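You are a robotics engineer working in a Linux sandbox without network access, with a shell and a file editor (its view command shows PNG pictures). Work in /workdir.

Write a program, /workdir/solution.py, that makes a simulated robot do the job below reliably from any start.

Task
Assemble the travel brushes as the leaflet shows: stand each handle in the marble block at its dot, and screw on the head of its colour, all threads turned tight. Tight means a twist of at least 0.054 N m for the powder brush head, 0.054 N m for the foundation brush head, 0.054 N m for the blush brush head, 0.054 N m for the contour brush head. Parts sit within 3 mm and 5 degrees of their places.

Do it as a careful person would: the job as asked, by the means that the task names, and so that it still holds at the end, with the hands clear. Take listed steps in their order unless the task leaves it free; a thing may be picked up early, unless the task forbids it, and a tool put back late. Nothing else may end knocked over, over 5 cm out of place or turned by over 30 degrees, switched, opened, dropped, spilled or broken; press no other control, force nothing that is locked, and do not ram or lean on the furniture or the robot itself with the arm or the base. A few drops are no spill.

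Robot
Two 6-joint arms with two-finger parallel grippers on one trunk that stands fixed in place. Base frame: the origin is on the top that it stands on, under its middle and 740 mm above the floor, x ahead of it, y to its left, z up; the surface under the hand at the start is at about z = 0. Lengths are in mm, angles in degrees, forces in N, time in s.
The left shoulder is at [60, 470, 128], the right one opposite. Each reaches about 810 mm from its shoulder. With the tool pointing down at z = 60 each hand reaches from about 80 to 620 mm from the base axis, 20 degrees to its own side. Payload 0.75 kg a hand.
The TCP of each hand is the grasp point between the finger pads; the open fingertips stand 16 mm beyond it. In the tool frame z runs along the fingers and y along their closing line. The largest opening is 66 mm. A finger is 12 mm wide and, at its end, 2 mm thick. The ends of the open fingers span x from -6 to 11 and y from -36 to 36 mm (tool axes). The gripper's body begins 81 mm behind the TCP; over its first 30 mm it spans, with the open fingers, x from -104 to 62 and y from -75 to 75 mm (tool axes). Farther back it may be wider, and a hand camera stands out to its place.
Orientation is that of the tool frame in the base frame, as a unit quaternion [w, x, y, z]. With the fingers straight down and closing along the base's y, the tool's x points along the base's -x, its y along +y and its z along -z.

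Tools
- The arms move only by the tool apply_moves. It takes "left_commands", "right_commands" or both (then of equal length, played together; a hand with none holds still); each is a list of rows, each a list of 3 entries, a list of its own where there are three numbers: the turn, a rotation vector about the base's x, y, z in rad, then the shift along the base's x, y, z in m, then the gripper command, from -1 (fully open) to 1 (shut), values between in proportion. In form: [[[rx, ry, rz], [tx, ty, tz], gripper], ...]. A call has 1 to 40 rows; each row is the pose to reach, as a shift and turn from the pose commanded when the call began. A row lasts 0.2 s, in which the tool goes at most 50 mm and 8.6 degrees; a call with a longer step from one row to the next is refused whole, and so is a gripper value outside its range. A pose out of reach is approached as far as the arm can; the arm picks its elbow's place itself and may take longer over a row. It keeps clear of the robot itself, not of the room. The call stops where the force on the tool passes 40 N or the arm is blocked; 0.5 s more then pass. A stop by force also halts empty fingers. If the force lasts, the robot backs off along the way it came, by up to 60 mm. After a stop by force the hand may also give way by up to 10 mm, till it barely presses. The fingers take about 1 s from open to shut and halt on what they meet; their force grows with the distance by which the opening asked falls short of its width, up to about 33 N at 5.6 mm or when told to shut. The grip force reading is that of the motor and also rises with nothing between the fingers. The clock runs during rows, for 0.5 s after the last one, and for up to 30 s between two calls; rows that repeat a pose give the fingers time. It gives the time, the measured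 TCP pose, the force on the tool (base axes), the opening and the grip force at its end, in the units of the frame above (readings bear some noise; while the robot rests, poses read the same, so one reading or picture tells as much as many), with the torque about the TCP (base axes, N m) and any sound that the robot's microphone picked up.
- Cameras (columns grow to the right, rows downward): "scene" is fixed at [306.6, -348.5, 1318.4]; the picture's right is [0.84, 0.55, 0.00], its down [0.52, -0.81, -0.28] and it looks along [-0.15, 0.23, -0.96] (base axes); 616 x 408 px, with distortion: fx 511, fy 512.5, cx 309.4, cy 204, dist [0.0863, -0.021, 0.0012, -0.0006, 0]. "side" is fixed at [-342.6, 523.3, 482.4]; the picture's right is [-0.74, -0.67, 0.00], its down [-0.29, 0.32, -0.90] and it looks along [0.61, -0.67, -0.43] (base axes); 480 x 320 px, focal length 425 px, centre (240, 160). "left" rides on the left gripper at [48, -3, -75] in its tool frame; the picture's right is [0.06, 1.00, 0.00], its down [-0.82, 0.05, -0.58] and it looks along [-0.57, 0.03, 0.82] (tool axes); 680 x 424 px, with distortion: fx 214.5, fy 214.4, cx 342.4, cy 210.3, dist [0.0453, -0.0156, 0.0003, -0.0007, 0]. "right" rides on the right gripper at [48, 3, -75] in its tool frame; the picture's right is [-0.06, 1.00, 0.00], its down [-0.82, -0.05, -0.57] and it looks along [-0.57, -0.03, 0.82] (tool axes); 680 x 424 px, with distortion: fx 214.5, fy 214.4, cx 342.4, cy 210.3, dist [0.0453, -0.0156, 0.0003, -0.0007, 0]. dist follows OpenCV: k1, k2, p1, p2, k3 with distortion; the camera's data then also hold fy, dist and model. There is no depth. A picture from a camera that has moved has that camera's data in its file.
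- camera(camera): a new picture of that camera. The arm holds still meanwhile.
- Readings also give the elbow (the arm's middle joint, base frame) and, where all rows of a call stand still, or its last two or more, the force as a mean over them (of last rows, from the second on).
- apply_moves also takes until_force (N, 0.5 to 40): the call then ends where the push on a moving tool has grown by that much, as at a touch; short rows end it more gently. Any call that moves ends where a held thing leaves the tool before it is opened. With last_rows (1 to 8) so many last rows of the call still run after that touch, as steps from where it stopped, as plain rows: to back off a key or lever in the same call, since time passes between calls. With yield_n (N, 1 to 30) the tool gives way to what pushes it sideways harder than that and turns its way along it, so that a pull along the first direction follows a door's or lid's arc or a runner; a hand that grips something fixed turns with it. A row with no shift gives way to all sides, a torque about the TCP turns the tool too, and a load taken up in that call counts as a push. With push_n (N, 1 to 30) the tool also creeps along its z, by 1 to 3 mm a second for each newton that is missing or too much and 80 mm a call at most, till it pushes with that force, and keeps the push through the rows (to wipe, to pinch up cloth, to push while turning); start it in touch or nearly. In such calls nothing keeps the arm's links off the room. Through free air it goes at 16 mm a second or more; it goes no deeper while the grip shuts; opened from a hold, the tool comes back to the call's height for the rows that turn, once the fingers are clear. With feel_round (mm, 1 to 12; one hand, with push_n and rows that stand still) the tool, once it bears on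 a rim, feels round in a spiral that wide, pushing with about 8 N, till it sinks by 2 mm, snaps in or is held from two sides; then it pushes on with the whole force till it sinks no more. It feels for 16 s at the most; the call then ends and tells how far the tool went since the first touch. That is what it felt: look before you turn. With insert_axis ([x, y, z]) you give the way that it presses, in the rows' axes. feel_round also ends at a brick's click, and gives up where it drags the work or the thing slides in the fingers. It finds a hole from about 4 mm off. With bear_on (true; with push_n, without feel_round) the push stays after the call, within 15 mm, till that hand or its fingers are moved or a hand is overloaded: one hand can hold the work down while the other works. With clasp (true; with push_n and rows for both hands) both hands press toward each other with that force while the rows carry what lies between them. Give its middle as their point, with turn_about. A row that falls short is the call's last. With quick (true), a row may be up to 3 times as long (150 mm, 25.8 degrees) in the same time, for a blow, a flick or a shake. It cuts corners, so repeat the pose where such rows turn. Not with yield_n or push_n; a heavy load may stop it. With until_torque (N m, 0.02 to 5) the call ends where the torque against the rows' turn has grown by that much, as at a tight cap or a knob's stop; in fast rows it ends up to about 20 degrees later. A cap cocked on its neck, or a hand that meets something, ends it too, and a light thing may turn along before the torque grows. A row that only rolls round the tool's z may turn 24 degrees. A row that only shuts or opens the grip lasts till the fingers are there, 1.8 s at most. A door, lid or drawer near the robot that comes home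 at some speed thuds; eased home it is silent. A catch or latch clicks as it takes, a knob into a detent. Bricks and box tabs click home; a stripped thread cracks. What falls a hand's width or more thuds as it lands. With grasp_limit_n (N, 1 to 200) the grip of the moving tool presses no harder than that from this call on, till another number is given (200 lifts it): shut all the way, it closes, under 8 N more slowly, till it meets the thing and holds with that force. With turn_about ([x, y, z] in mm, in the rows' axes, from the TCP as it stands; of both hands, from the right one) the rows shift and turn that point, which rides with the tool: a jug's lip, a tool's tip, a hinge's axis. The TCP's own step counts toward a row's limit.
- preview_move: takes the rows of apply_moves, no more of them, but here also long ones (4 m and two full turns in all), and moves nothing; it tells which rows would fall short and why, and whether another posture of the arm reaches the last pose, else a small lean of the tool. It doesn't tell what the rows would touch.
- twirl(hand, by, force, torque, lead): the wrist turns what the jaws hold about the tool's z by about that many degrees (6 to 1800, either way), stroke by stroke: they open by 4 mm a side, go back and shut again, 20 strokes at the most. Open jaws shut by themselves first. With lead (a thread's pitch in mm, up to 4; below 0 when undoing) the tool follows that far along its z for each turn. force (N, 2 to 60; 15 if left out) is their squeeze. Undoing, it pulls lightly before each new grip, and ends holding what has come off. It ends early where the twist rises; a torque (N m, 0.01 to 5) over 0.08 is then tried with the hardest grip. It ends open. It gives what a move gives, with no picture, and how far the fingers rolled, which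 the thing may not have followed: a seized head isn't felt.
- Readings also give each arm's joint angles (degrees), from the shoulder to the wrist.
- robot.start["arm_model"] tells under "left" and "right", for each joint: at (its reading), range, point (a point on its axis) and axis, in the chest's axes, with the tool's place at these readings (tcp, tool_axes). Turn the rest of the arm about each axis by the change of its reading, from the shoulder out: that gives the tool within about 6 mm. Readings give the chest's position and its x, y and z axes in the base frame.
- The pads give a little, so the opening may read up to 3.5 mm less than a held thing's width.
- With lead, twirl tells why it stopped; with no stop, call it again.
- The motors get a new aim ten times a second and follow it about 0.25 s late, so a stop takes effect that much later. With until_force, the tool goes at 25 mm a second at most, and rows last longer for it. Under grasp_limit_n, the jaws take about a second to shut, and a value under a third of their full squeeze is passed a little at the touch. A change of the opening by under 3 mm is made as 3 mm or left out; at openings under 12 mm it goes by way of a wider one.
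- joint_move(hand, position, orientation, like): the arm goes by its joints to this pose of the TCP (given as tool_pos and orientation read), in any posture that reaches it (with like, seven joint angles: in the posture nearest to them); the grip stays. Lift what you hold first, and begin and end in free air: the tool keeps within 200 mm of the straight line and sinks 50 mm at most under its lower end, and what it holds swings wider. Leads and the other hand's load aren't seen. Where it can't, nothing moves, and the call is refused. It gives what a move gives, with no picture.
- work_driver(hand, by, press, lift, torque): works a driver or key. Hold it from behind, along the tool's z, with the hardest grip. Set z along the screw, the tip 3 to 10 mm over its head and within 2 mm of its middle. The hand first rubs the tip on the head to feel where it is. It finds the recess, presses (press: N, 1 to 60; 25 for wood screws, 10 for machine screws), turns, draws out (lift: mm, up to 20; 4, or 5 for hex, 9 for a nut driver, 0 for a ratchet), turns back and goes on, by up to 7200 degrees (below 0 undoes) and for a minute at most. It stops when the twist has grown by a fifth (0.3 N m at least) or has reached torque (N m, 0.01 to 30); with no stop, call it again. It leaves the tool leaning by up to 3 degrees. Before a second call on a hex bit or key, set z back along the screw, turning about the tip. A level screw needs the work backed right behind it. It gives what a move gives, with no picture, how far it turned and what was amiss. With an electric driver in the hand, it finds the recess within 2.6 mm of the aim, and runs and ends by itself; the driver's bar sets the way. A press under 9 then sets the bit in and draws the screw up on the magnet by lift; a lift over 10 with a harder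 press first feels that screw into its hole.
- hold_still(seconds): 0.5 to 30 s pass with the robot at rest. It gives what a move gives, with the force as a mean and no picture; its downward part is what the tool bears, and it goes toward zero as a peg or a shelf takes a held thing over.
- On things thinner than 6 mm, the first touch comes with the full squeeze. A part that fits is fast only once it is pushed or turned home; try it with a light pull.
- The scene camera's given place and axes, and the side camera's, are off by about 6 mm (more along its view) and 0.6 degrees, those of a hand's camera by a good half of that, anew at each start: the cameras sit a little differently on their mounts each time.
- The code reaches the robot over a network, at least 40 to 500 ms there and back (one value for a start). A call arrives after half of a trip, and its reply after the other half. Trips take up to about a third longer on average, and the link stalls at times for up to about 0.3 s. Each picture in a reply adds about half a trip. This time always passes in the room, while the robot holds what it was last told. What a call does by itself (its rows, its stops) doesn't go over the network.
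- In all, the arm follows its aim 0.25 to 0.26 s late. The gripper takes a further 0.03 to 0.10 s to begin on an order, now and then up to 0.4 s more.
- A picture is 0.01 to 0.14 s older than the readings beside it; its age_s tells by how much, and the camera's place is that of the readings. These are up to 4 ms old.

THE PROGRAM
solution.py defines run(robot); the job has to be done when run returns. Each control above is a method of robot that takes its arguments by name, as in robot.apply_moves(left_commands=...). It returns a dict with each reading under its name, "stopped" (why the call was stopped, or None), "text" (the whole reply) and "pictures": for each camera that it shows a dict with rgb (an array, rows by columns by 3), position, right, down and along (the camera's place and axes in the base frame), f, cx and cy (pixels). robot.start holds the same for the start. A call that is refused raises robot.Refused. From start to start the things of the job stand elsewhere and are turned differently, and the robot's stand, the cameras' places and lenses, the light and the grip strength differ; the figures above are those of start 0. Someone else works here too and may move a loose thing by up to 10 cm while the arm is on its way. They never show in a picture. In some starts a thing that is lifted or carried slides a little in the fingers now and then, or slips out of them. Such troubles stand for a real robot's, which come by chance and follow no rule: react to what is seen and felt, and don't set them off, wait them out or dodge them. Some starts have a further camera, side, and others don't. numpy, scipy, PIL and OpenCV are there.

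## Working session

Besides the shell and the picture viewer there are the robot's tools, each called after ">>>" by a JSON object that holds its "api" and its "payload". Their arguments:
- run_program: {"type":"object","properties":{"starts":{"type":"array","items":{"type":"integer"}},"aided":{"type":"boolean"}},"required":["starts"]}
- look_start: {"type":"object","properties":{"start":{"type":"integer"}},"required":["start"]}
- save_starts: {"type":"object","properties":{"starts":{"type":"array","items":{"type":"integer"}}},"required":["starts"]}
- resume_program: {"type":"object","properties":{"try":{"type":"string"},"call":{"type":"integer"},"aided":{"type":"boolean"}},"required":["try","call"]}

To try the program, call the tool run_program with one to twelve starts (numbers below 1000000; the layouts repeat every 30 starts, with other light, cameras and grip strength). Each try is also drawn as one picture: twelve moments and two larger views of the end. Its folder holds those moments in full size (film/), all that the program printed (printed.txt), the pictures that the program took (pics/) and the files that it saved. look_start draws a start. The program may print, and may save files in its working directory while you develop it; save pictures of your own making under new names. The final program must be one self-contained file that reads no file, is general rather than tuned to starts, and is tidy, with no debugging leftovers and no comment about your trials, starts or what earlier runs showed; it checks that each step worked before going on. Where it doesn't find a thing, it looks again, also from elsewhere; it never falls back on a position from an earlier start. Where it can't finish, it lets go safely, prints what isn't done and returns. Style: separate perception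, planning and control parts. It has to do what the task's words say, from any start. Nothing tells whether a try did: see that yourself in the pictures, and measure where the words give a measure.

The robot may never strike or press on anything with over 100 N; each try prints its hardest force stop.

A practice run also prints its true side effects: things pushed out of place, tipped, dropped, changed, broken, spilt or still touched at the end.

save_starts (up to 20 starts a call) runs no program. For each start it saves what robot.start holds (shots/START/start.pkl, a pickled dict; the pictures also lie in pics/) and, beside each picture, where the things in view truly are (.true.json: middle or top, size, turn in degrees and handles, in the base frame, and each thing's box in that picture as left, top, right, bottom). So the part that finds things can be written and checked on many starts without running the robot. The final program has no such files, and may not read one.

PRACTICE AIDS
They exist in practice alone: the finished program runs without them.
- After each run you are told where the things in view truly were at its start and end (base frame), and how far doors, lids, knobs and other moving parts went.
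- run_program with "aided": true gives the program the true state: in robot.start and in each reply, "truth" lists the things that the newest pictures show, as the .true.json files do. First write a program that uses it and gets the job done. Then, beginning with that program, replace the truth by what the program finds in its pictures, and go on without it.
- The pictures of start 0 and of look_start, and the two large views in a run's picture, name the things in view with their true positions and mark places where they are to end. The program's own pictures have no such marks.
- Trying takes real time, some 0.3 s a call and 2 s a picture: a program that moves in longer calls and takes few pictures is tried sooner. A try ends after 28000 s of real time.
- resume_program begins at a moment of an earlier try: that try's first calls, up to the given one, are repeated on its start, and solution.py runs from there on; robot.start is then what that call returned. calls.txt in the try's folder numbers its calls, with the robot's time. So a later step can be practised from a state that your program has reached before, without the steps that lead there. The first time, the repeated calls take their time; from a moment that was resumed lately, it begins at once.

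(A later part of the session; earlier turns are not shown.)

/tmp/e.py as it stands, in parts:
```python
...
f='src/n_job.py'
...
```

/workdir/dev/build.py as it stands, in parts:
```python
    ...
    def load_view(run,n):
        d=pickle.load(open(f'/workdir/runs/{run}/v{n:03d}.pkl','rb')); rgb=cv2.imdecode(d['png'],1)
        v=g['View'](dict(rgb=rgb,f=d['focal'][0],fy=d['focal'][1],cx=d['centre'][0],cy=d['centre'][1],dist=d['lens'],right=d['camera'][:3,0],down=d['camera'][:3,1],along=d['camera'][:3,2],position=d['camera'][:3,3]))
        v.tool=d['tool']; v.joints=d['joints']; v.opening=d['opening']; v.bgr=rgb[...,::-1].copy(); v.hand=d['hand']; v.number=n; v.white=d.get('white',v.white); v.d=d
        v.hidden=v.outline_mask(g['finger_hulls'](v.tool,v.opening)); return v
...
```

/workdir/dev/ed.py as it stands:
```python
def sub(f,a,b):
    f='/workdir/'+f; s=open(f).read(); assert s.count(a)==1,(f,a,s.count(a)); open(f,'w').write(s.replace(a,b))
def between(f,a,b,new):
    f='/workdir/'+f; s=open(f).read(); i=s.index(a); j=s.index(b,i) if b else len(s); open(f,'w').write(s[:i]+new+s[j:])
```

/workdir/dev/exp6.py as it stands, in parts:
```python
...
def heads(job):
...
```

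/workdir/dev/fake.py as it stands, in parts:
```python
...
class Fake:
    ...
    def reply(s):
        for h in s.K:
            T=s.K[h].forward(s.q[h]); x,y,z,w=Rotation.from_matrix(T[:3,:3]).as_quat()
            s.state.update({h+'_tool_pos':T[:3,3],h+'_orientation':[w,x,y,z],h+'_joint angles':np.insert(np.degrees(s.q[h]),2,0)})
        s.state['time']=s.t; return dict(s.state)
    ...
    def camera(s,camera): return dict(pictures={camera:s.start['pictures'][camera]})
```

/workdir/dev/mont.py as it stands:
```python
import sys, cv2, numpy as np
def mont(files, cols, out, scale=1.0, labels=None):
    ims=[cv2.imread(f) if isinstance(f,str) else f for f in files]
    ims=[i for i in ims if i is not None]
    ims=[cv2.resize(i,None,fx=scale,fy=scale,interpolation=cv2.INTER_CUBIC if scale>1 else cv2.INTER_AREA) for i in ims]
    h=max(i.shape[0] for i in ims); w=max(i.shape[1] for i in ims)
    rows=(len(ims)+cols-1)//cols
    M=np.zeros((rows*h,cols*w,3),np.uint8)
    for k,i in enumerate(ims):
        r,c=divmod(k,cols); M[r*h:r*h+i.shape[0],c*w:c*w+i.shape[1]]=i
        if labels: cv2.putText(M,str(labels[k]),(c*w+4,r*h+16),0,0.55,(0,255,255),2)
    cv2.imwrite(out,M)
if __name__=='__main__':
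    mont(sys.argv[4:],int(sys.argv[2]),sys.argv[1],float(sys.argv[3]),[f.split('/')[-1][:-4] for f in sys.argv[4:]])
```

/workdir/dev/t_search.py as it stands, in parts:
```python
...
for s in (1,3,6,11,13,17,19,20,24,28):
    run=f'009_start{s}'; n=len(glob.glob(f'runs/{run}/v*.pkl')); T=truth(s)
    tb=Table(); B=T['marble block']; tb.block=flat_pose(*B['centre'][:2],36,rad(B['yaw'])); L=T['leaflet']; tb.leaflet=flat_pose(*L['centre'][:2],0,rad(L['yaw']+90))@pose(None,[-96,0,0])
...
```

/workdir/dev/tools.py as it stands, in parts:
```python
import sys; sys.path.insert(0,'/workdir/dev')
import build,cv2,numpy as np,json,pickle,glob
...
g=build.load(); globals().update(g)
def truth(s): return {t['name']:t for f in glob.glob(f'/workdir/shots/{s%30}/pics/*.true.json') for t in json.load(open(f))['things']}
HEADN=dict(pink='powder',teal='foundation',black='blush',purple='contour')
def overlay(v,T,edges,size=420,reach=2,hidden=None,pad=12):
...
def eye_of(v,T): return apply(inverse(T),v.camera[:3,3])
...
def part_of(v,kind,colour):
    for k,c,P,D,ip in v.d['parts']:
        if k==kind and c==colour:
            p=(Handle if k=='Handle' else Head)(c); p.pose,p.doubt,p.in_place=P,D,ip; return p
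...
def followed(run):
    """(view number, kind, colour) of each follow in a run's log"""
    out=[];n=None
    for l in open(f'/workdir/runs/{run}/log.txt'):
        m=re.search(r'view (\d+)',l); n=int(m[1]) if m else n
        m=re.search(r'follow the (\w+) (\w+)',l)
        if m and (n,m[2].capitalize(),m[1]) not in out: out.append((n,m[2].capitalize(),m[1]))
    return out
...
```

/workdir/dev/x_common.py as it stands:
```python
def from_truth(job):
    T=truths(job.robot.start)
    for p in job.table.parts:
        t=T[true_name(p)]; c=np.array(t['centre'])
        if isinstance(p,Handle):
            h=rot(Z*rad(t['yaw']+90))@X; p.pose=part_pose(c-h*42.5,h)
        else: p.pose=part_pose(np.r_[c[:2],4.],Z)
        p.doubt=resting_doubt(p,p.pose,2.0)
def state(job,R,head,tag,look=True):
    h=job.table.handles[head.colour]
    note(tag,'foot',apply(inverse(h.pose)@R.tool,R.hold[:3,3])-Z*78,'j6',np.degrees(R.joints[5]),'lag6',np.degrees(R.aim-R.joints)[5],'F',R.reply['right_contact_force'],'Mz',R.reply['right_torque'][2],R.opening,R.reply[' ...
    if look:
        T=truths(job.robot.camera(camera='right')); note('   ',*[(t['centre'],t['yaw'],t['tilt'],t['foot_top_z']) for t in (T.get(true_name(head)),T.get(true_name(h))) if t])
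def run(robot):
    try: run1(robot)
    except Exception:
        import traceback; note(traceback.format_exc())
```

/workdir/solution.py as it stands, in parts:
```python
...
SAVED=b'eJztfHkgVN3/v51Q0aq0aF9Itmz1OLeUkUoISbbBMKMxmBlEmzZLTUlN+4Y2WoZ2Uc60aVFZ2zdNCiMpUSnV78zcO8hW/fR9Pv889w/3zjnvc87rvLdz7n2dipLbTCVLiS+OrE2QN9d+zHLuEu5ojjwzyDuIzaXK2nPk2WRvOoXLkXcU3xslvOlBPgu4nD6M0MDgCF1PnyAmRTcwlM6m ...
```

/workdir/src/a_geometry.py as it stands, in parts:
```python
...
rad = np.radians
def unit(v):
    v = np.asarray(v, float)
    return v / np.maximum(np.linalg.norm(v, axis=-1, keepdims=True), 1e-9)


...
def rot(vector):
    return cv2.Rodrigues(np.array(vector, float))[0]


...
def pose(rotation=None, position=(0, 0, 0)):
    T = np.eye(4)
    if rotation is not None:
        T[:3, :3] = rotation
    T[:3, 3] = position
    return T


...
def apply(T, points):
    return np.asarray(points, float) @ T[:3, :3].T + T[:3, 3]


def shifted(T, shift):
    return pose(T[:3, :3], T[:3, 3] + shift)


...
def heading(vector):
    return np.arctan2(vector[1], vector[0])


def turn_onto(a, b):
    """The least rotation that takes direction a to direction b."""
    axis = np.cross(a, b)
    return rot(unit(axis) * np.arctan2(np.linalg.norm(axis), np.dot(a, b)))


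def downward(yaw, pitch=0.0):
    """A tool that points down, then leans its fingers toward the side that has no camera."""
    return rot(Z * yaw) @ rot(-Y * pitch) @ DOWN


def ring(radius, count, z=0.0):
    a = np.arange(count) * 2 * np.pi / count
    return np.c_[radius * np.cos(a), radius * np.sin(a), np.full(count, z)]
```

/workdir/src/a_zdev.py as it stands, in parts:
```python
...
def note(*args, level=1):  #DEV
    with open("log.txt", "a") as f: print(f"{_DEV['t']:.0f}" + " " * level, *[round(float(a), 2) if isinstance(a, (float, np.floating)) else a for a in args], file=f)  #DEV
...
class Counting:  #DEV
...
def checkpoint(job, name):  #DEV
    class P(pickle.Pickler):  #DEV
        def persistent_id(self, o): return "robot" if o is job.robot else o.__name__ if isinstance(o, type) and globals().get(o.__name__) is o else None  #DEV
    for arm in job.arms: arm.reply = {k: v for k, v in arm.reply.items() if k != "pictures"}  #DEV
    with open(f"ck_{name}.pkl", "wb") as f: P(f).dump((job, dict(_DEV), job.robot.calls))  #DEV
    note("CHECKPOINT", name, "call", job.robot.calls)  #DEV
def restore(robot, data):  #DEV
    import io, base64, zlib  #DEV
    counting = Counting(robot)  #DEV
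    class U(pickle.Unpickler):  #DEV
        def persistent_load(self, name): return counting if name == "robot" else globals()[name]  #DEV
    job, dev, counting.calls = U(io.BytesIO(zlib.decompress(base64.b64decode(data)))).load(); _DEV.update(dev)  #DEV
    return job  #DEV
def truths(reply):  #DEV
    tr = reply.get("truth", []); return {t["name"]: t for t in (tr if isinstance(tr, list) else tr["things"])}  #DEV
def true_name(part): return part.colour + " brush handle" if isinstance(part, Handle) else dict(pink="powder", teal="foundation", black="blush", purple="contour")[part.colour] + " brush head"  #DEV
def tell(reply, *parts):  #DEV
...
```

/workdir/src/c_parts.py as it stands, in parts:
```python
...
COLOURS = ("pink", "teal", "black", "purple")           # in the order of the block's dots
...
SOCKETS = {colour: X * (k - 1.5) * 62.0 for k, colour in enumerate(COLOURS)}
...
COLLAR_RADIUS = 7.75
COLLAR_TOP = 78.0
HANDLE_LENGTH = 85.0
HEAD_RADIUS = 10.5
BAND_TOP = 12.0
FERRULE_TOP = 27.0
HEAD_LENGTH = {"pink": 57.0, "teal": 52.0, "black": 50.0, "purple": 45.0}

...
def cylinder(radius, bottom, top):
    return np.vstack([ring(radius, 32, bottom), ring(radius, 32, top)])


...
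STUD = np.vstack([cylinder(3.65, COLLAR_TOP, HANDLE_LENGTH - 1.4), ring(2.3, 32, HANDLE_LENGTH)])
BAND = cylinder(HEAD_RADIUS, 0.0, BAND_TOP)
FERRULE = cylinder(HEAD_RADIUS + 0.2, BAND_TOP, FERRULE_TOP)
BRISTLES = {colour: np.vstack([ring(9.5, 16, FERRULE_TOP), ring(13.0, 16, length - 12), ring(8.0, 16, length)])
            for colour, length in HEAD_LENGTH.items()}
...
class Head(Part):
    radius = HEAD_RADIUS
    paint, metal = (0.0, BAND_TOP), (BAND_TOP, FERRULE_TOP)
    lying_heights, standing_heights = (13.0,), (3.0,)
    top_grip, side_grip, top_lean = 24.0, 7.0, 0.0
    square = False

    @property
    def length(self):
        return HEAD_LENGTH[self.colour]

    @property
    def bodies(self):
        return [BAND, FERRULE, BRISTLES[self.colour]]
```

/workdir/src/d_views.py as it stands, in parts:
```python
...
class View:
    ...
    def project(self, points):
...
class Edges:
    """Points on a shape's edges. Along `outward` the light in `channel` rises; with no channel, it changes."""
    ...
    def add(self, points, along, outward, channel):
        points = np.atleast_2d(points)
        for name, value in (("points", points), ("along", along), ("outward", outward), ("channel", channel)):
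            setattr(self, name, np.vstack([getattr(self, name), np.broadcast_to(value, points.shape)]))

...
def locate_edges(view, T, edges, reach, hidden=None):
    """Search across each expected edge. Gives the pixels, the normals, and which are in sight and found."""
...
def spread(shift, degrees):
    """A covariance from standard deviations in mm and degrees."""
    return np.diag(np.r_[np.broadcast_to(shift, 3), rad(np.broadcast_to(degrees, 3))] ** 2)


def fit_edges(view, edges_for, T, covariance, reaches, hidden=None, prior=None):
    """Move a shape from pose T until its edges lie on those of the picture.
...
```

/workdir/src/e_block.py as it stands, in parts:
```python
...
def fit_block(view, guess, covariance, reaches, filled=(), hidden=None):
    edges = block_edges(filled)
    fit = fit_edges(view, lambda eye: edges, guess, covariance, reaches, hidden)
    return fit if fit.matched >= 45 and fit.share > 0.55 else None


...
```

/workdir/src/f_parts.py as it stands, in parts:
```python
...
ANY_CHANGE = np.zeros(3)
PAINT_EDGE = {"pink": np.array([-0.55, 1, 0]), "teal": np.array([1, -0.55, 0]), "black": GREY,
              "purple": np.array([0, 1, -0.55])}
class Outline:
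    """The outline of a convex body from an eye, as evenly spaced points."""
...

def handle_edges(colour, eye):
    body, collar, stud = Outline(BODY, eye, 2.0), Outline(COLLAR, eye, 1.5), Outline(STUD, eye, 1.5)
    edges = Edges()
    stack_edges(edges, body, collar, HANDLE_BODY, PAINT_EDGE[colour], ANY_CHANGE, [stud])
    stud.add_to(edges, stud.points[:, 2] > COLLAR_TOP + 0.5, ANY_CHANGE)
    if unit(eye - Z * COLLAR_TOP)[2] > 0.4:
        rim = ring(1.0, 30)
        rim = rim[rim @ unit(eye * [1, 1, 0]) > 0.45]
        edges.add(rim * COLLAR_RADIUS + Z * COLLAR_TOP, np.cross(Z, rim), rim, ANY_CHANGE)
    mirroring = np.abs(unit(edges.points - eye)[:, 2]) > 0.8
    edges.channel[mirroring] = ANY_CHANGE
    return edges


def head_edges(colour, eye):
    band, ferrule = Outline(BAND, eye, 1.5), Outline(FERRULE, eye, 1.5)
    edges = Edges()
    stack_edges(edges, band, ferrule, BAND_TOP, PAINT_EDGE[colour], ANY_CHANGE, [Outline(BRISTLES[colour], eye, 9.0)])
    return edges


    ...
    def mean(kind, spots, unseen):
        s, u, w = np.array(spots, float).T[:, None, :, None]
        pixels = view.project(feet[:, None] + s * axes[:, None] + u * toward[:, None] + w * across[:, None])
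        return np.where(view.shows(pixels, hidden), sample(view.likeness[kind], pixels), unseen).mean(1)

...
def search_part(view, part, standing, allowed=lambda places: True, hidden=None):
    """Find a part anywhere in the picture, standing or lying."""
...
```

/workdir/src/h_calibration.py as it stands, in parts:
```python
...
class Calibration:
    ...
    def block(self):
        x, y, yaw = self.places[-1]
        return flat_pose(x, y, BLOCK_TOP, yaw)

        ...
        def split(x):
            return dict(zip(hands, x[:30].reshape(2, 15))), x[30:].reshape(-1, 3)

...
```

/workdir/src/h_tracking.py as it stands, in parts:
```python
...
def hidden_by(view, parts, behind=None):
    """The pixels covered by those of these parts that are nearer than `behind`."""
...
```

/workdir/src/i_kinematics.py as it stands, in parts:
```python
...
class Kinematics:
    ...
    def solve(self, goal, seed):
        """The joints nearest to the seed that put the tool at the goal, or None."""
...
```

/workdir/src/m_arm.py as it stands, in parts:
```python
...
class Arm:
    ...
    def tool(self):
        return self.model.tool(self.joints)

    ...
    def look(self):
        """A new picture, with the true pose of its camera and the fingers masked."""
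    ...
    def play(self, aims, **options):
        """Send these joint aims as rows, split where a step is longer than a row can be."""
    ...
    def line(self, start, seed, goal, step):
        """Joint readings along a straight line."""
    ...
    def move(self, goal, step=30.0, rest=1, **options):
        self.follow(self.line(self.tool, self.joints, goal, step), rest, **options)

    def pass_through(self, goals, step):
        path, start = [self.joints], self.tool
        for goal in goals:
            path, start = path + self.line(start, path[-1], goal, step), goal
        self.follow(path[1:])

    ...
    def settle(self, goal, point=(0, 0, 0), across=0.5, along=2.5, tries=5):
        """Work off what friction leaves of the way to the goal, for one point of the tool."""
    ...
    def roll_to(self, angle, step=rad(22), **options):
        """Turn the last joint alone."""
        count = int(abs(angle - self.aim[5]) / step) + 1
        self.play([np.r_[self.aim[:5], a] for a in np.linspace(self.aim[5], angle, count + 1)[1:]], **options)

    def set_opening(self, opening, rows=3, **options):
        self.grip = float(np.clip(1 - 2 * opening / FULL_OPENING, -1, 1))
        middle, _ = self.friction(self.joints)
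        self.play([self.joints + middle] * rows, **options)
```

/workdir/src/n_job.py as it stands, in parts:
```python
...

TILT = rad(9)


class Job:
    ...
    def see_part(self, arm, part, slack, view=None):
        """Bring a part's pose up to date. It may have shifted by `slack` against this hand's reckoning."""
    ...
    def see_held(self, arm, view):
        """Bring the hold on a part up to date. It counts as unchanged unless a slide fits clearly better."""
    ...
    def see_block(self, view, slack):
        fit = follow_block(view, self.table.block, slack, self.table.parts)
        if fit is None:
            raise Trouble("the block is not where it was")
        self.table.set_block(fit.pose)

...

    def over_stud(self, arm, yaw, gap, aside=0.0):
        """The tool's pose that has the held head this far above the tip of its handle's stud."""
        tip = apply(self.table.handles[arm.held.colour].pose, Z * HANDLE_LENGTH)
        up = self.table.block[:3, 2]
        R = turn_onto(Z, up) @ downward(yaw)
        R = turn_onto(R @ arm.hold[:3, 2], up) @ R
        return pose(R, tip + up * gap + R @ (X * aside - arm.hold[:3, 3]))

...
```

View /workdir/view/m.png

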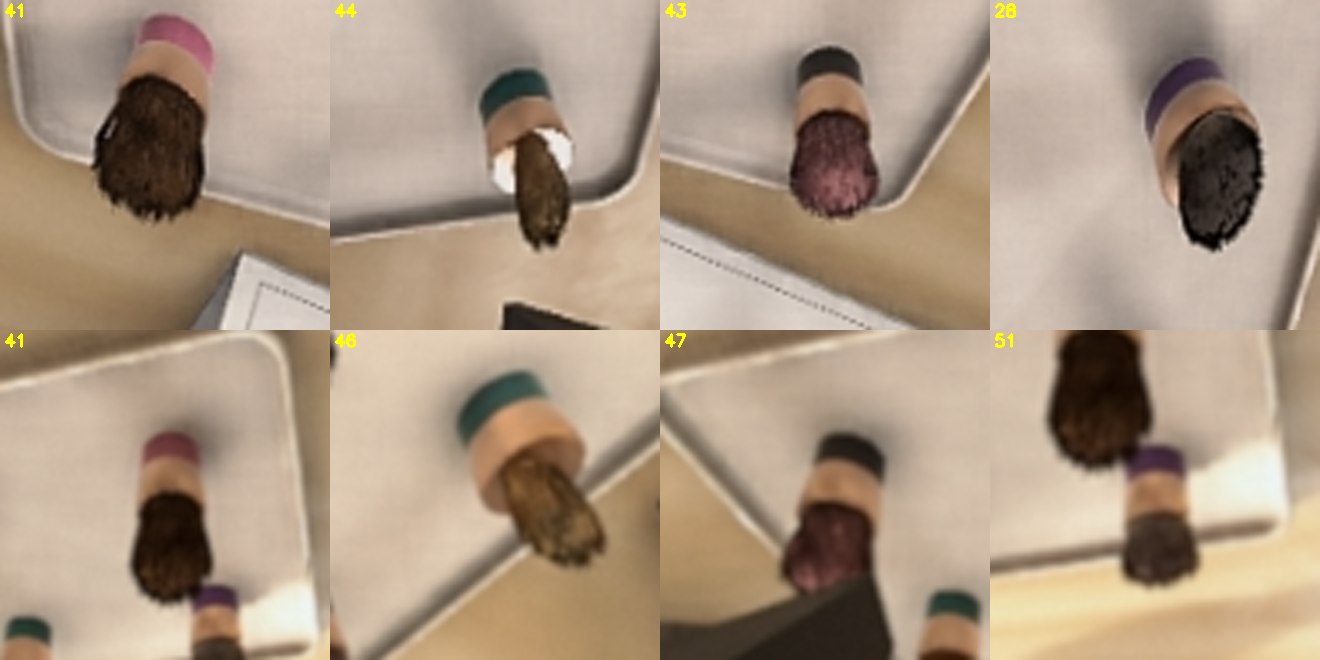

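```bash
cd /workdir; cat > dev/hshape.py <<'EOF'
import sys; sys.path.insert(0,'/workdir/dev')
from tools import *
g['LEVEL']=0
def edges(c,eye,p):
    rb,hb,rf,hf=p; e=Edges(); phi=heading(eye); rho=np.hypot(*eye[:2]); lim=np.arccos(10/rho)
    a=phi+np.linspace(-.85,.85,13)*lim; rim=np.c_[np.cos(a),np.sin(a),0*a]
    e.add(rim*rb,np.cross(Z,rim),-Z,PAINT_EDGE[c]); e.add(rim*rf+Z*hb,np.cross(Z,rim),Z,ANY_CHANGE); e.add(rim*rf+Z*hf,np.cross(Z,rim),Z,ANY_CHANGE)
    for s in(1,-1):
        n=rot(Z*(phi+s*lim))@X; e.line(n*rb,n*rb+Z*hb,4,n,PAINT_EDGE[c],.2); e.line(n*rf+Z*hb,n*rf+Z*hf,5,n,ANY_CHANGE,.15)
    return e
obs=[]
for run in('018_start20','018_start9'):
    for n in [f[0] for f in followed(run) if f[1]=='Head'][:3]:
        v=load_view(run,n); w=load_view(run,n+1); T=part_of(w if 'head' not in w.d['held'] else v,'Head','teal').pose
        obs.append(dict(v=v,c='teal',T=T,key=run))
for run in sorted(glob.glob('runs/009*')):
    run=run[5:]; s=int(run.split('start')[1]); N=len(glob.glob(f'runs/{run}/v*.pkl'))
    for n in range(N-2,N+1):
        v=load_view(run,n)
        for c in COLOURS:
            C=np.array(truth(s)[HEADN[c]+' brush head']['centre']); ray=C-v.camera[:3,3]
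            if np.hypot(*ray[:2])<-.55*ray[2] or np.linalg.norm(ray)>290: continue
            S=search_part(v,Head(c),True,lambda P:np.linalg.norm(P[:,:2]-C[:2],axis=1)<35)
            if S and S.merit>.4: obs.append(dict(v=v,c=c,T=S.pose,key=(run,n,c)))
print(len(obs))
p=np.array([10.,12,10.2,27])
for it in range(6):
    for o in obs:
        v=o['v']; f=fit_edges(v,lambda eye:edges(o['c'],eye,p),o['T'],spread(5,.05),(3,2,2)); o['T']=f.pose; o['eye']=eye_of(v,f.pose); o['share']=f.share
        o['px'],o['nr'],_,o['fd']=locate_edges(v,f.pose,edges(o['c'],o['eye'],p),3 if it<3 else 2)
    def r(o,p,x): return (((o['v'].project(apply(o['T'],edges(o['c'],o['eye'],p).points+x))-o['px'])*o['nr']).sum(1))[o['fd']]/.35
    links=[(i,i+1) for i in range(len(obs)-1) if obs[i]['key']==obs[i+1]['key']]
    def res(x):
        X_=x[4:].reshape(-1,3)
        return np.concatenate([r(o,x[:4],y) for o,y in zip(obs,X_)]+[(apply(obs[i]['T'],X_[i])-apply(obs[j]['T'],X_[j]))/.35 for i,j in links]+[[(x[0]-10)/float(sys.argv[1])]])
    x=np.r_[p,np.zeros(3*len(obs))]; n=len(res(x)); S=np.zeros((n,len(x))); S[:,:4]=1; k=0
    for i,o in enumerate(obs): m=o['fd'].sum(); S[k:k+m,4+3*i:7+3*i]=1; k+=m
    for i,j in links: S[k:k+3,4+3*i:7+3*j]=1; k+=3
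    s=least_squares(res,x,jac_sparsity=S,loss='cauchy',diff_step=None,x_scale='jac',max_nfev=12); p=s.x[:4]
    for o,y in zip(obs,s.x[4:].reshape(-1,3)): o['T']=o['T']@pose(None,y)
    print(p,np.median(np.abs(s.fun))*.35,np.mean([o['share'] for o in obs]))
for o in obs[:6]: print(o['T'][:3,3])
print(np.mean([o['T'][2,3] for o in obs[6:]]),np.std([o['T'][2,3] for o in obs[6:]]))
mont([overlay(o['v'],o['T'],edges(o['c'],o['eye'],p),260,pad=10) for o in obs[:3]+obs[6::max(1,(len(obs)-6)//7)][:7]],5,'/workdir/view/m.png',1,range(10))
EOF
time python3 dev/hshape.py 1.0
```

```text
88
[10.04 12.62 10.51 26.45] 0.14600421441005917 0.7989736277532344
[10.03 12.64 10.52 26.45] 0.14410164031622497 0.8583263866003368
[10.02 12.66 10.53 26.46] 0.1419974645921506 0.8589395189165475
[10.02 12.69 10.53 26.47] 0.13986202430778744 0.8593701055233128
[10.02 12.69 10.53 26.47] 0.13885314128303747 0.8597219208906078
[10.02 12.69 10.54 26.48] 0.1398938900358379 0.8605193690564771
[ 203.87 -240.94   -1.46]
[ 203.04 -242.01    0.77]
[ 201.93 -242.66    4.07]
[ 213.43 -274.67   -4.27]
[ 211.79 -275.6    -2.61]
[ 211.3  -277.11    2.05]
-0.6479421966719081 2.1241470083689133
real	0m33.668s
user	0m33.316s
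sys	0m0.463s
```

View /workdir/view/m.png

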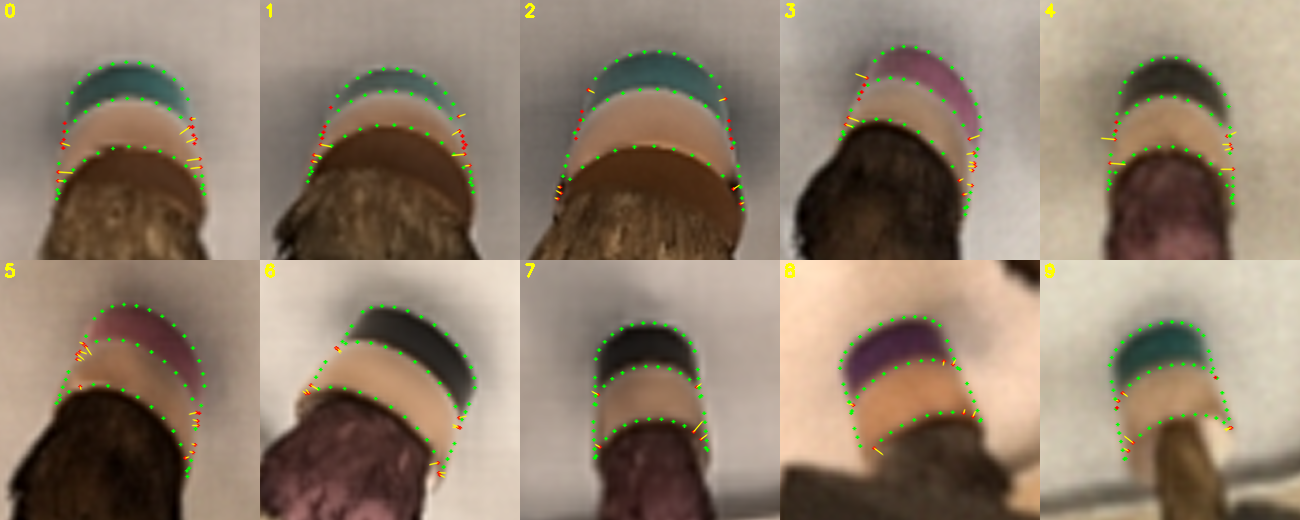

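```bash
cd /workdir; cat > /tmp/e.py <<'EOF'
import sys; sys.path.insert(0,'/workdir/dev')
from ed import *
f='dev/hshape.py'
sub(f,"rb,hb,rf,hf=p;","rb,hb,rf,hf,r1=p;")
sub(f,"e.add(rim*rf+Z*hb,","e.add(rim*r1+Z*hb,")
sub(f,"e.line(n*rb,n*rb+Z*hb,4,n,PAINT_EDGE[c],.2); e.line(n*rf+Z*hb,","e.line(n*rb,n*r1+Z*hb,4,n,PAINT_EDGE[c],.2); e.line(n*r1+Z*hb,")
between(f,"print(len(obs))",None,'''obs=obs[:6]+obs[6::3]
known=[]
for run,ns,zs in (('019_start20',range(47,55),[89.7,88.6,87.5,86.7,86,86,86,86]),('018_start20',[49],[89.7])):
    for n,z in zip(ns,zs):
        v=load_view(run,n); h=part_of(v,'Handle','teal'); hd=part_of(v,'Head','teal'); hd.pose=v.d['block']@pose(None,SOCKETS['teal']+Z*(z-36))
        b=fit_block(v,v.d['block'],spread(3,[.3,.3,1.5]),(8,5,3,2,2),['teal'],hidden_by(v,[h,hd]))
        if not b: print('no block',n); continue
        T=b.pose@pose(None,SOCKETS['teal']+Z*(z-36)); known.append((len(obs),T[:3,3].copy())); obs.append(dict(v=v,c='teal',T=T,key=(run,n)))
print(len(obs))
p=np.array([9.6,12,10.,25,9.8]); P=5
for it in range(7):
    for o in obs:
        v=o['v']; f=fit_edges(v,lambda eye:edges(o['c'],eye,p),o['T'],spread(4,.05),(6,4,3,2,2) if it==0 else (3,2)); o['T']=f.pose; o['eye']=eye_of(v,f.pose); o['share']=f.share
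        o['px'],o['nr'],_,o['fd']=locate_edges(v,f.pose,edges(o['c'],o['eye'],p),3 if it<3 else 2)
    def r(o,p,x): return (((o['v'].project(apply(o['T'],edges(o['c'],o['eye'],p).points+x))-o['px'])*o['nr']).sum(1))[o['fd']]/.35
    links=[(i,i+1) for i in range(len(obs)-1) if obs[i]['key']==obs[i+1]['key']]
    def res(x):
        X_=x[P:].reshape(-1,3)
        return np.concatenate([r(o,x[:P],y) for o,y in zip(obs,X_)]+[(apply(obs[i]['T'],X_[i])-apply(obs[j]['T'],X_[j]))/.4 for i,j in links]+[(apply(obs[i]['T'],X_[i])-q)/[.8,.8,.6] for i,q in known])
    x=np.r_[p,np.zeros(3*len(obs))]; ne=sum(o['fd'].sum() for o in obs)
    r0=res(x); J=np.array([(res(x+.02*e)-r0)/.02 for e in np.eye(len(x))]).T; d=np.zeros(len(x))
    for k in range(5):
        w=1/(1+(r0+J@d)**2); w[ne:]=1; H=J.T@(J*w[:,None]); d=-np.linalg.solve(H,J.T@(w*r0))
    x=x+d; p=x[:P]
    for o,y in zip(obs,x[P:].reshape(-1,3)): o['T']=o['T']@pose(None,y)
    print(p,np.median(np.abs(res(np.r_[p,0*x[P:]])))*.35,np.mean([o['share'] for o in obs]))
print(np.sqrt(np.diag(np.linalg.inv(H)))[:P])
def free(o): return fit_edges(o['v'],lambda eye:edges(o['c'],eye,p),o['T'],spread(8,.05),(2,2,2)).pose[:3,3]
for o in obs[:6]: print(free(o))
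for i,q in known: print('known',free(obs[i])-q,round(obs[i]['share'],2))
print(np.mean([o['T'][2,3] for o in obs[6:-9]]),np.std([o['T'][2,3] for o in obs[6:-9]]))
mont([overlay(o['v'],o['T'],edges(o['c'],o['eye'],p),260,pad=10) for o in obs[:3]+obs[-7:]],5,'/workdir/view/m.png',1,range(10))
''')
EOF
python3 /tmp/e.py; ls runs/019_start20/v*; time python3 dev/hshape.py 1.0
```

```text
runs/019_start20/v046.pkl
runs/019_start20/v047.pkl
runs/019_start20/v048.pkl
runs/019_start20/v049.pkl
runs/019_start20/v050.pkl
runs/019_start20/v051.pkl
runs/019_start20/v052.pkl
runs/019_start20/v053.pkl
runs/019_start20/v054.pkl
43
[ 9.85 12.65 10.74 27.34 10.34] 0.17804863906680743 0.7552019583843329
[ 9.85 12.65 10.78 27.42 10.35] 0.1732782307779604 0.8168094655242757
[ 9.85 12.64 10.79 27.42 10.35] 0.17101995215655097 0.8184414524683801
[ 9.84 12.68 10.78 27.42 10.35] 0.16273739947455587 0.8184414524683801
[ 9.84 12.68 10.79 27.42 10.36] 0.1628229525336936 0.8184414524683802
[ 9.84 12.68 10.79 27.42 10.35] 0.1631147492719857 0.8192574459404323
[ 9.84 12.68 10.79 27.42 10.35] 0.1632271362235842 0.8184414524683802
[0.04 0.09 0.03 0.09 0.03]
[ 203.76 -241.02   -1.59]
[ 203.18 -241.94   -0.22]
[ 201.84 -242.74    3.82]
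[ 212.96 -274.92   -3.71]
[ 211.12 -275.92   -0.54]
[ 211.2  -277.21    1.85]
known [-0.23 -1.52  0.87] 0.72
known [-0.02 -1.09  1.07] 0.7
known [-0.06 -1.06  1.06] 0.72
known [-0.06 -1.2   0.53] 0.7
known [-0.25 -1.09  1.01] 0.74
known [-0.2  -1.2   0.83] 0.74
known [-0.22 -1.18  0.64] 0.72
known [-0.26 -2.07 -2.15] 0.56
known [-0.7  -3.3  -5.36] 0.67
-2.089387519360019 2.190088658926414
real	0m21.758s
user	0m22.040s
sys	0m0.323s
```

```bash
cd /workdir; cat > /tmp/e.py <<'EOF'
import sys; sys.path.insert(0,'/workdir/dev')
from ed import *
f='src/c_parts.py'
sub(f,"HEAD_RADIUS = 10.5\nBAND_TOP = 12.0\nFERRULE_TOP = 27.0\n","HEAD_RADIUS = 10.35\nBAND_TOP = 12.7\nFERRULE_RADIUS = 10.8\nFERRULE_TOP = 27.4\n")
sub(f,"BAND = cylinder(HEAD_RADIUS, 0.0, BAND_TOP)\nFERRULE = cylinder(HEAD_RADIUS + 0.2, BAND_TOP, FERRULE_TOP)\n",
"BAND = np.vstack([ring(9.85, 32, 0.0), ring(HEAD_RADIUS, 32, BAND_TOP)])\nFERRULE = np.vstack([ring(HEAD_RADIUS, 32, BAND_TOP), ring(FERRULE_RADIUS, 32, FERRULE_TOP)])\n")
sub(f,"top_grip, side_grip, top_lean = 24.0, 7.0, 0.0","top_grip, side_grip, top_lean = 21.0, 7.0, 0.0")
f='src/f_parts.py'
between(f,"    if unit(eye - Z * COLLAR_TOP)[2] > 0.4:","    mirroring","    add_near_rim(edges, eye, COLLAR_RADIUS, COLLAR_TOP)\n")
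sub(f,"def handle_edges(",'''def add_near_rim(edges, eye, radius, height):
    """The near rim of a round top face, if the eye looks down on it."""
    if unit(eye - Z * height)[2] > 0.4:
        rim = ring(1.0, int(4 * radius))
        rim = rim[rim @ unit(eye * [1, 1, 0]) > 0.45]
        edges.add(rim * radius + Z * height, np.cross(Z, rim), rim, ANY_CHANGE)


def handle_edges(''')
sub(f,"[Outline(BRISTLES[colour], eye, 9.0)])\n","[Outline(BRISTLES[colour], eye, 9.0)])\n    add_near_rim(edges, eye, FERRULE_RADIUS, FERRULE_TOP)\n")
f='src/n_job.py'
sub(f,"TILT = rad(9)\n","TILT = rad(9)\nHEAD_TILT = rad(12)\n")
between(f,"    def over_stud(",None,'''    def stud_pose(self, arm, yaw, height, aside=0.0, tilt=0.0):
        """The tool's pose that has the head's foot this high over the stud's tip.

        With a tilt, the foot is lowest by one finger; `aside` shifts it toward that finger.
        """
        tip = apply(self.table.handles[arm.held.colour].pose, Z * HANDLE_LENGTH)
        R = downward(yaw)
        R = turn_onto(R @ arm.hold[:3, 2], self.table.block[:3, 2]) @ R
        across = R[:, 1]
        R = rot(np.cross(Z, across) * tilt) @ R
        return pose(R, tip + Z * height + across * aside - R @ arm.hold[:3, 3])

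    def foot_place(self, arm, yaw):
        tip = apply(self.table.handles[arm.held.colour].pose, Z * HANDLE_LENGTH)
        return (apply(arm.tool, arm.hold[:3, 3]) - tip) @ downward(yaw) * [1, 1, -1]

    def see_stud(self, arm, slack):
        view = arm.look()
        self.see_held(arm, view)
        self.see_block(view, slack)
        handle = self.table.handles[arm.held.colour]
        handle.doubt = spread([0.6, 0.6, 0.3], [0.4, 0.4, 2.0])
        self.see_part(arm, handle, 0.1, view)

    def enter_stud(self, arm, yaw):
        """Touch the stud with the tilted foot, and draw the foot across until its bore has caught the stud."""
        foot = arm.hold[:3, 3]
        arm.move(self.stud_pose(arm, yaw, 5, 2.2, HEAD_TILT), step=6)
        arm.settle(self.stud_pose(arm, yaw, 5, 2.2, HEAD_TILT), foot, across=0.8, along=3.0, tries=3)
        log = [self.foot_place(arm, yaw)]  #DEV
        arm.move(self.stud_pose(arm, yaw, -2.5, 2.2, HEAD_TILT), step=2.5)
        log += [self.foot_place(arm, yaw)]  #DEV
        arm.pass_through([self.stud_pose(arm, yaw, *stop) for stop in ((-5, -6, HEAD_TILT),)], step=1.2)
        log += [self.foot_place(arm, yaw)]  #DEV
        arm.pass_through([self.stud_pose(arm, yaw, *stop) for stop in ((-6, -1, HEAD_TILT / 2), (-6.5, 0, 0))], step=1.2)
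        log += [self.foot_place(arm, yaw)]  #DEV
        note("enter", *log, arm.reply[arm.hand + "_contact_force"])  #DEV
        return self.foot_place(arm, yaw)[2] < -2.0
''')
EOF
python3 /tmp/e.py
cat > dev/exp8.py <<'EOF'
def mz(R,n=3):
    out=[]
    for k in range(n): R.play([R.aim]*3); out.append(R.reply['right_torque'][2])
    return out
def run1(robot):
    job=restore(robot,SAVED); L,R=job.arms; head=job.table.heads['teal']; yaw=heading(-R.tool[:3,0]); rng=np.random.default_rng(2); h=job.table.handles['teal']
    head.doubt=spread(2,.5)
    for k in range(12):
        R.move(job.stud_pose(R,yaw,14,0,0)@pose(None,X*-12),step=8); job.see_stud(R,1.5); h.pose=shifted(h.pose,np.r_[rng.normal(0,.6,2),0])
        ok=job.enter_stud(R,yaw); T=truths(job.robot.camera(camera='right')); note('RESULT',ok,T[true_name(head)]['foot_top_z'],T[true_name(head)]['tilt'],T[true_name(h)]['tilt'])
        if k>=8 and T[true_name(head)]['foot_top_z'][0]<91: break
        R.move(job.stud_pose(R,yaw,8),step=5)
    else: return
    top=pose(downward(yaw),apply(h.pose,Z*(80+21)))
    R.set_opening(32); R.move(top); R.settle(top); state(job,R,head,'open')
    for stroke in range(5):
        R.roll_to(rad(-160)); R.grip=1.; R.play([R.aim]*2,grasp_limit_n=13); R.roll_to(rad(160)); state(job,R,head,'turned'); note('   MZ',mz(R),np.degrees(R.aim-R.joints)[5]); R.grip=1-2*32/66; R.play([R.aim]*2)
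    checkpoint(job,'tight')
    for limit in (3,5,7,9,11,14):
        R.grip=1.; R.play([R.aim]*3,grasp_limit_n=limit); R.roll_to(R.aim[5]-rad(40),rad(5)); state(job,R,head,f'undo {limit}'); note('   MZ',mz(R)); R.grip=1-2*32/66; R.play([R.aim]*2)
EOF
cat dev/x_common.py dev/exp8.py > dev/x.py; python3 dev/build.py dev/x.py runs/018_start20/ck_head.pkl
```

```text
(no output)
```

>>> {"api": "resume_program", "payload": {"try": "018_start20", "call": 200, "aided": true}}

```text
start 20: the program ran to its end; ended at 347 s after 21 calls; force stops 0; side effects: br teal head is still touched; picture: runs/020_start20/film.png
truly, at the start (base frame, mm): marble block middle [209.0, -31.0, 18.0], turned 16.0 degrees; pink brush handle middle [197.0, 183.0, 19.0], turned -121.0 degrees; teal brush handle middle [243.0, 260.0, 19.0], turned -121.0 degrees; black brush handle middle [173.0, 144.0, 19.0], turned -121.0 degrees; purple brush handle middle [220.0, 221.0, 19.0], turned -121.0 degrees; powder brush head middle [291.0, -310.0, 33.0], turned -83.0 degrees; foundation brush head middle [211.0, -240.0, 30.0], turned -83.0 degrees; blush brush head middle [280.0, -231.0, 29.0], turned -83.0 degrees; contour brush head middle [221.0, -319.0, 26.0], turned -83.0 degrees; handle tray middle [210.0, 201.0, 6.0], turned -121.0 degrees; leaflet middle [476.0, -81.0, 133.0], turned -98.0 degrees; brush head tray middle [251.0, -275.0, 6.0], turned -83.0 degrees; lilac pyjama shorts middle [289.0, 474.0, 34.0], its own corners (two of the hem, then the upper outer ends) [[279.0, 428.0, 1.0], [408.0, 437.0, 1.0], [407.0, 541.0, 5.0], [259.0, 567.0, 2.0]], the middle of its top edge [365.0, 494.0, 1.0], 18% lying open
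truly, at the end (base frame, mm): marble block middle [209.0, -31.0, 18.0], turned 16.0 degrees; pink brush handle middle [197.0, 183.0, 19.0], turned -121.0 degrees; teal brush handle middle [178.0, -35.0, 70.0], turned -164.0 degrees; black brush handle middle [173.0, 144.0, 19.0], turned -121.0 degrees; purple brush handle middle [220.0, 221.0, 19.0], turned -121.0 degrees; powder brush head middle [290.0, -310.0, 33.0], turned -82.0 degrees; foundation brush head middle [176.0, -28.0, 135.0], turned -7.0 degrees; blush brush head middle [279.0, -231.0, 29.0], turned -82.0 degrees; contour brush head middle [221.0, -320.0, 26.0], turned -82.0 degrees; lilac pyjama shorts middle [289.0, 474.0, 34.0], its own corners (two of the hem, then the upper outer ends) [[279.0, 428.0, 1.0], [408.0, 437.0, 1.0], [407.0, 541.0, 5.0], [259.0, 567.0, 2.0]], the middle of its top edge [365.0, 494.0, 1.0], 18% lying open; handle tray middle [210.0, 201.0, 6.0], turned -121.0 degrees; brush head tray middle [250.0, -275.0, 6.0], turned -82.0 degrees; leaflet middle [476.0, -81.0, 133.0], turned -98.0 degrees
```

```bash
cd /workdir; grep -v "view\|follow\|block\|nudge" runs/020_start20/log.txt | sed 's/  */ /g; s/, /,/g; s/\.0\b//g' | cut -c1-200
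```

```text
323 hold [ 0.58 -0.19 23.64] [ -0.02 0.17 -57.3 ]
331 enter [-0.45 2.35 5.39] [-0.94 1.85 1.22] [-0.3 -3.86 -3.15] [ 0.7 -1.24 -5.77] [-4.2,-17.3,-4.7]
331 RESULT True [90,143] 1 1
333 hold SLID [ 2.44 -0.12 21.38] [ -4.32 0.17 -57.14]
344 enter [-0.69 2.82 3.73] [-2.9 2.92 2.33] [-3.54 1.73 0.67] [ 0.17 -1.24 -5.17] [-4.1,-16.7,-4.6]
344 RESULT True [90,143] 1 1
347 hold SLID [ 3.44 -0.13 19.58] [ -8.54 0.25 -56.66]
347 Traceback (most recent call last):
 File "solution.py",line 1735,in run
 try: run1(robot)
 ~~~~^^^^^^^
 File "solution.py",line 1746,in run1
 R.move(job.stud_pose(R,yaw,14,0,0)@pose(None,X*-12),step=8); job.see_stud(R,1.5); h.pose=shifted(h.pose,np.r_[rng.normal(0,.6,2),0])
 ~~~~~~~~~~~~^^^^^^^
 File "solution.py",line 1703,in see_stud
 ~~~~~~~~~~~~~^^^^^^^^^^^^^^^^^^^^^^^^
 File "solution.py",line 1526,in see_part
 raise Trouble(f"{part} is not where it was")
<run_path>.Trouble: the teal handle is not where it was
```

```bash
cd /workdir; sed -i 's/if k>=8 and/if k>=0 and/' dev/exp8.py; python3 - <<'EOF'
import sys; sys.path.insert(0,'/workdir/dev')
from ed import *
sub('dev/exp8.py',"    top=pose(","    R.move(job.stud_pose(R,yaw,7,2.5),step=4); R.look(); state(job,R,head,'pull'); R.move(job.stud_pose(R,yaw,-3),step=4)\n    top=pose(")
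EOF
cat dev/x_common.py dev/exp8.py > dev/x.py; python3 dev/build.py dev/x.py runs/018_start20/ck_head.pkl
```

```text
(no output)
```

>>> {"api": "resume_program", "payload": {"try": "018_start20", "call": 200, "aided": true}}

```text
start 20: the program ran to its end; ended at 385 s after 42 calls; force stops 0; side effects: br teal head is still touched; picture: runs/021_start20/film.png
truly, at the start (base frame, mm): marble block middle [209.0, -31.0, 18.0], turned 16.0 degrees; pink brush handle middle [197.0, 183.0, 19.0], turned -121.0 degrees; teal brush handle middle [243.0, 260.0, 19.0], turned -121.0 degrees; black brush handle middle [173.0, 144.0, 19.0], turned -121.0 degrees; purple brush handle middle [220.0, 221.0, 19.0], turned -121.0 degrees; powder brush head middle [291.0, -310.0, 33.0], turned -83.0 degrees; foundation brush head middle [211.0, -240.0, 30.0], turned -83.0 degrees; blush brush head middle [280.0, -231.0, 29.0], turned -83.0 degrees; contour brush head middle [221.0, -319.0, 26.0], turned -83.0 degrees; handle tray middle [210.0, 201.0, 6.0], turned -121.0 degrees; leaflet middle [476.0, -81.0, 133.0], turned -98.0 degrees; brush head tray middle [251.0, -275.0, 6.0], turned -83.0 degrees; lilac pyjama shorts middle [289.0, 474.0, 34.0], its own corners (two of the hem, then the upper outer ends) [[279.0, 428.0, 1.0], [408.0, 437.0, 1.0], [407.0, 541.0, 5.0], [259.0, 567.0, 2.0]], the middle of its top edge [365.0, 494.0, 1.0], 18% lying open
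truly, at the end (base frame, mm): marble block middle [210.0, -33.0, 21.0], turned 16.0 degrees; pink brush handle middle [197.0, 183.0, 19.0], turned -121.0 degrees; teal brush handle middle [180.0, -46.0, 53.0], turned -164.0 degrees; black brush handle middle [173.0, 144.0, 19.0], turned -121.0 degrees; purple brush handle middle [220.0, 221.0, 19.0], turned -121.0 degrees; powder brush head middle [290.0, -310.0, 33.0], turned -82.0 degrees; foundation brush head middle [181.0, -56.0, 115.0], turned -8.0 degrees; blush brush head middle [279.0, -231.0, 29.0], turned -82.0 degrees; contour brush head middle [221.0, -320.0, 26.0], turned -82.0 degrees; lilac pyjama shorts middle [289.0, 474.0, 34.0], its own corners (two of the hem, then the upper outer ends) [[279.0, 428.0, 1.0], [408.0, 437.0, 1.0], [407.0, 541.0, 5.0], [259.0, 567.0, 2.0]], the middle of its top edge [365.0, 494.0, 1.0], 18% lying open; handle tray middle [210.0, 201.0, 6.0], turned -121.0 degrees; brush head tray middle [250.0, -275.0, 6.0], turned -82.0 degrees; leaflet middle [476.0, -81.0, 133.0], turned -98.0 degrees
```

```bash
cd /workdir; grep -v "view\|follow\|block\|nudge" runs/021_start20/log.txt | sed 's/  */ /g; s/, /,/g; s/\.0\b//g; s/foot \[[^]]*\]//; s/F \[[^]]*\]//' | paste -sd' ' | sed 's/ \([0-9]* \(turned\|undo\|pull\|open\|enter\)\)/\n\1/g' | cut -c1-220
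```

```text
323 hold [ 0.58 -0.19 23.62] [ -0.02 0.18 -57.3 ]
331 enter [-0.29 2.07 5.48] [-1.33 1.44 1.43] [-0.45 -4.33 -2.04] [ 0.68 -1.77 -5.66] [-4.9,-18,-4.6] 331 RESULT True [90,143] 2 2
332 pull  j6 -29.78 lag6 0.14  Mz 0.02 18.7 22.8  332 ([180,-42,126],-7,2,[99,153]) ([179,-40,61],-164,2,[18,103])
337 open  j6 -30.08 lag6 -0.03  Mz 0.03 31.6 0.1  337 ([179,-39,116],-7,0,[90,142]) ([179,-39,51],-164,0,[8,93])
344 turned  j6 159.69 lag6 0.31  Mz 0.08 18.7 10.9  344 ([178,-39,116],34,1,[90,142]) ([179,-39,52],-166,1,[9,94]) 347 MZ [0.02,0.01,0.06] 0.1
357 turned  j6 159.29 lag6 0.71  Mz 0.03 19.1 11.6  357 ([178,-39,116],77,1,[89,142]) ([179,-39,52],-166,1,[10,95]) 361 MZ [0.03,0.02,0.03] 0.12
371 turned  j6 159.12 lag6 0.88  Mz 0.01 19.5 11.7  371 ([178,-39,114],121,1,[88,141]) ([179,-39,52],-166,1,[9,95]) 374 MZ [0.11,0.05,0.06] 0.4 385 STOPPED right stopped in row 15 (right hand): the held thing left the to
```

```bash
cd /workdir; sed -n '/STOPPED/,$p' runs/021_start20/log.txt | grep -v "^left\|^chest\|truth" | cut -c1-260 | head -24; tail -5 runs/021_start20/calls.txt; ls runs/021_start20/film | tail -4
```

```text
385  STOPPED right stopped in row 15 (right hand): the held thing left the tool; the commanded pose is now the measured one time: 384.6
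right_tool_pos: [168.9, -24.6, 115.9]
right_orientation: [-0.004, 0.658, 0.752, 0.038]
right_contact_force: [2.1, 10.3, 2.0]
right_torque: [-0.4, 0.11, -0.02]
right_opening: 0.0
right_finger_force: 17.9
right_joint angles: [77.0, 19.1, 0.0, 85.8, -1.8, 71.1, 159.8]
right_elbow: [95.0, -319.0, 391.9]
right joints allow a turn about the tool's z of: [10.0, -330.0]
stopped in row 15 (right hand): the held thing left the tool; the commanded pose is now the measured one
385  Traceback (most recent call last):
  File "solution.py", line 1735, in run
    try: run1(robot)
         ~~~~^^^^^^^
  File "solution.py", line 1755, in run1
    R.roll_to(rad(-160)); R.grip=1.; R.play([R.aim]*2,grasp_limit_n=13); R.roll_to(rad(160)); state(job,R,head,'turned'); note('   MZ',mz(R),np.degrees(R.aim-R.joints)[5]); R.grip=1-2*32/66; R.play([R.aim]*2)
                                                                         ~~~~~~~~~^^^^^^^^^^
  File "solution.py", line 1439, in roll_to
    self.play([np.r_[self.aim[:5], a] for a in np.linspace(self.aim[5], angle, count + 1)[1:]], **options)
    ~~~~~~~~~^^^^^^^^^^^^^^^^^^^^^^^^^^^^^^^^^^^^^^^^^^^^^^^^^^^^^^^^^^^^^^^^^^^^^^^^^^^^^^^^^^^^^^^^^^^^^
  File "solution.py", line 1354, in play
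    raise Stopped(f"the {self.hand} arm {reply['stopped']}")
<run_path>.Stopped: the right arm stopped in row 15 (right hand): the held thing left the tool; the commanded pose is now the measured one
238 374.1 s apply_moves
239 375.3 s apply_moves
240 378.8 s apply_moves
241 380.4 s apply_moves
242 384.6 s apply_moves
08_379s.png
09_379s.png
10_385s.png
11_385s.png
```

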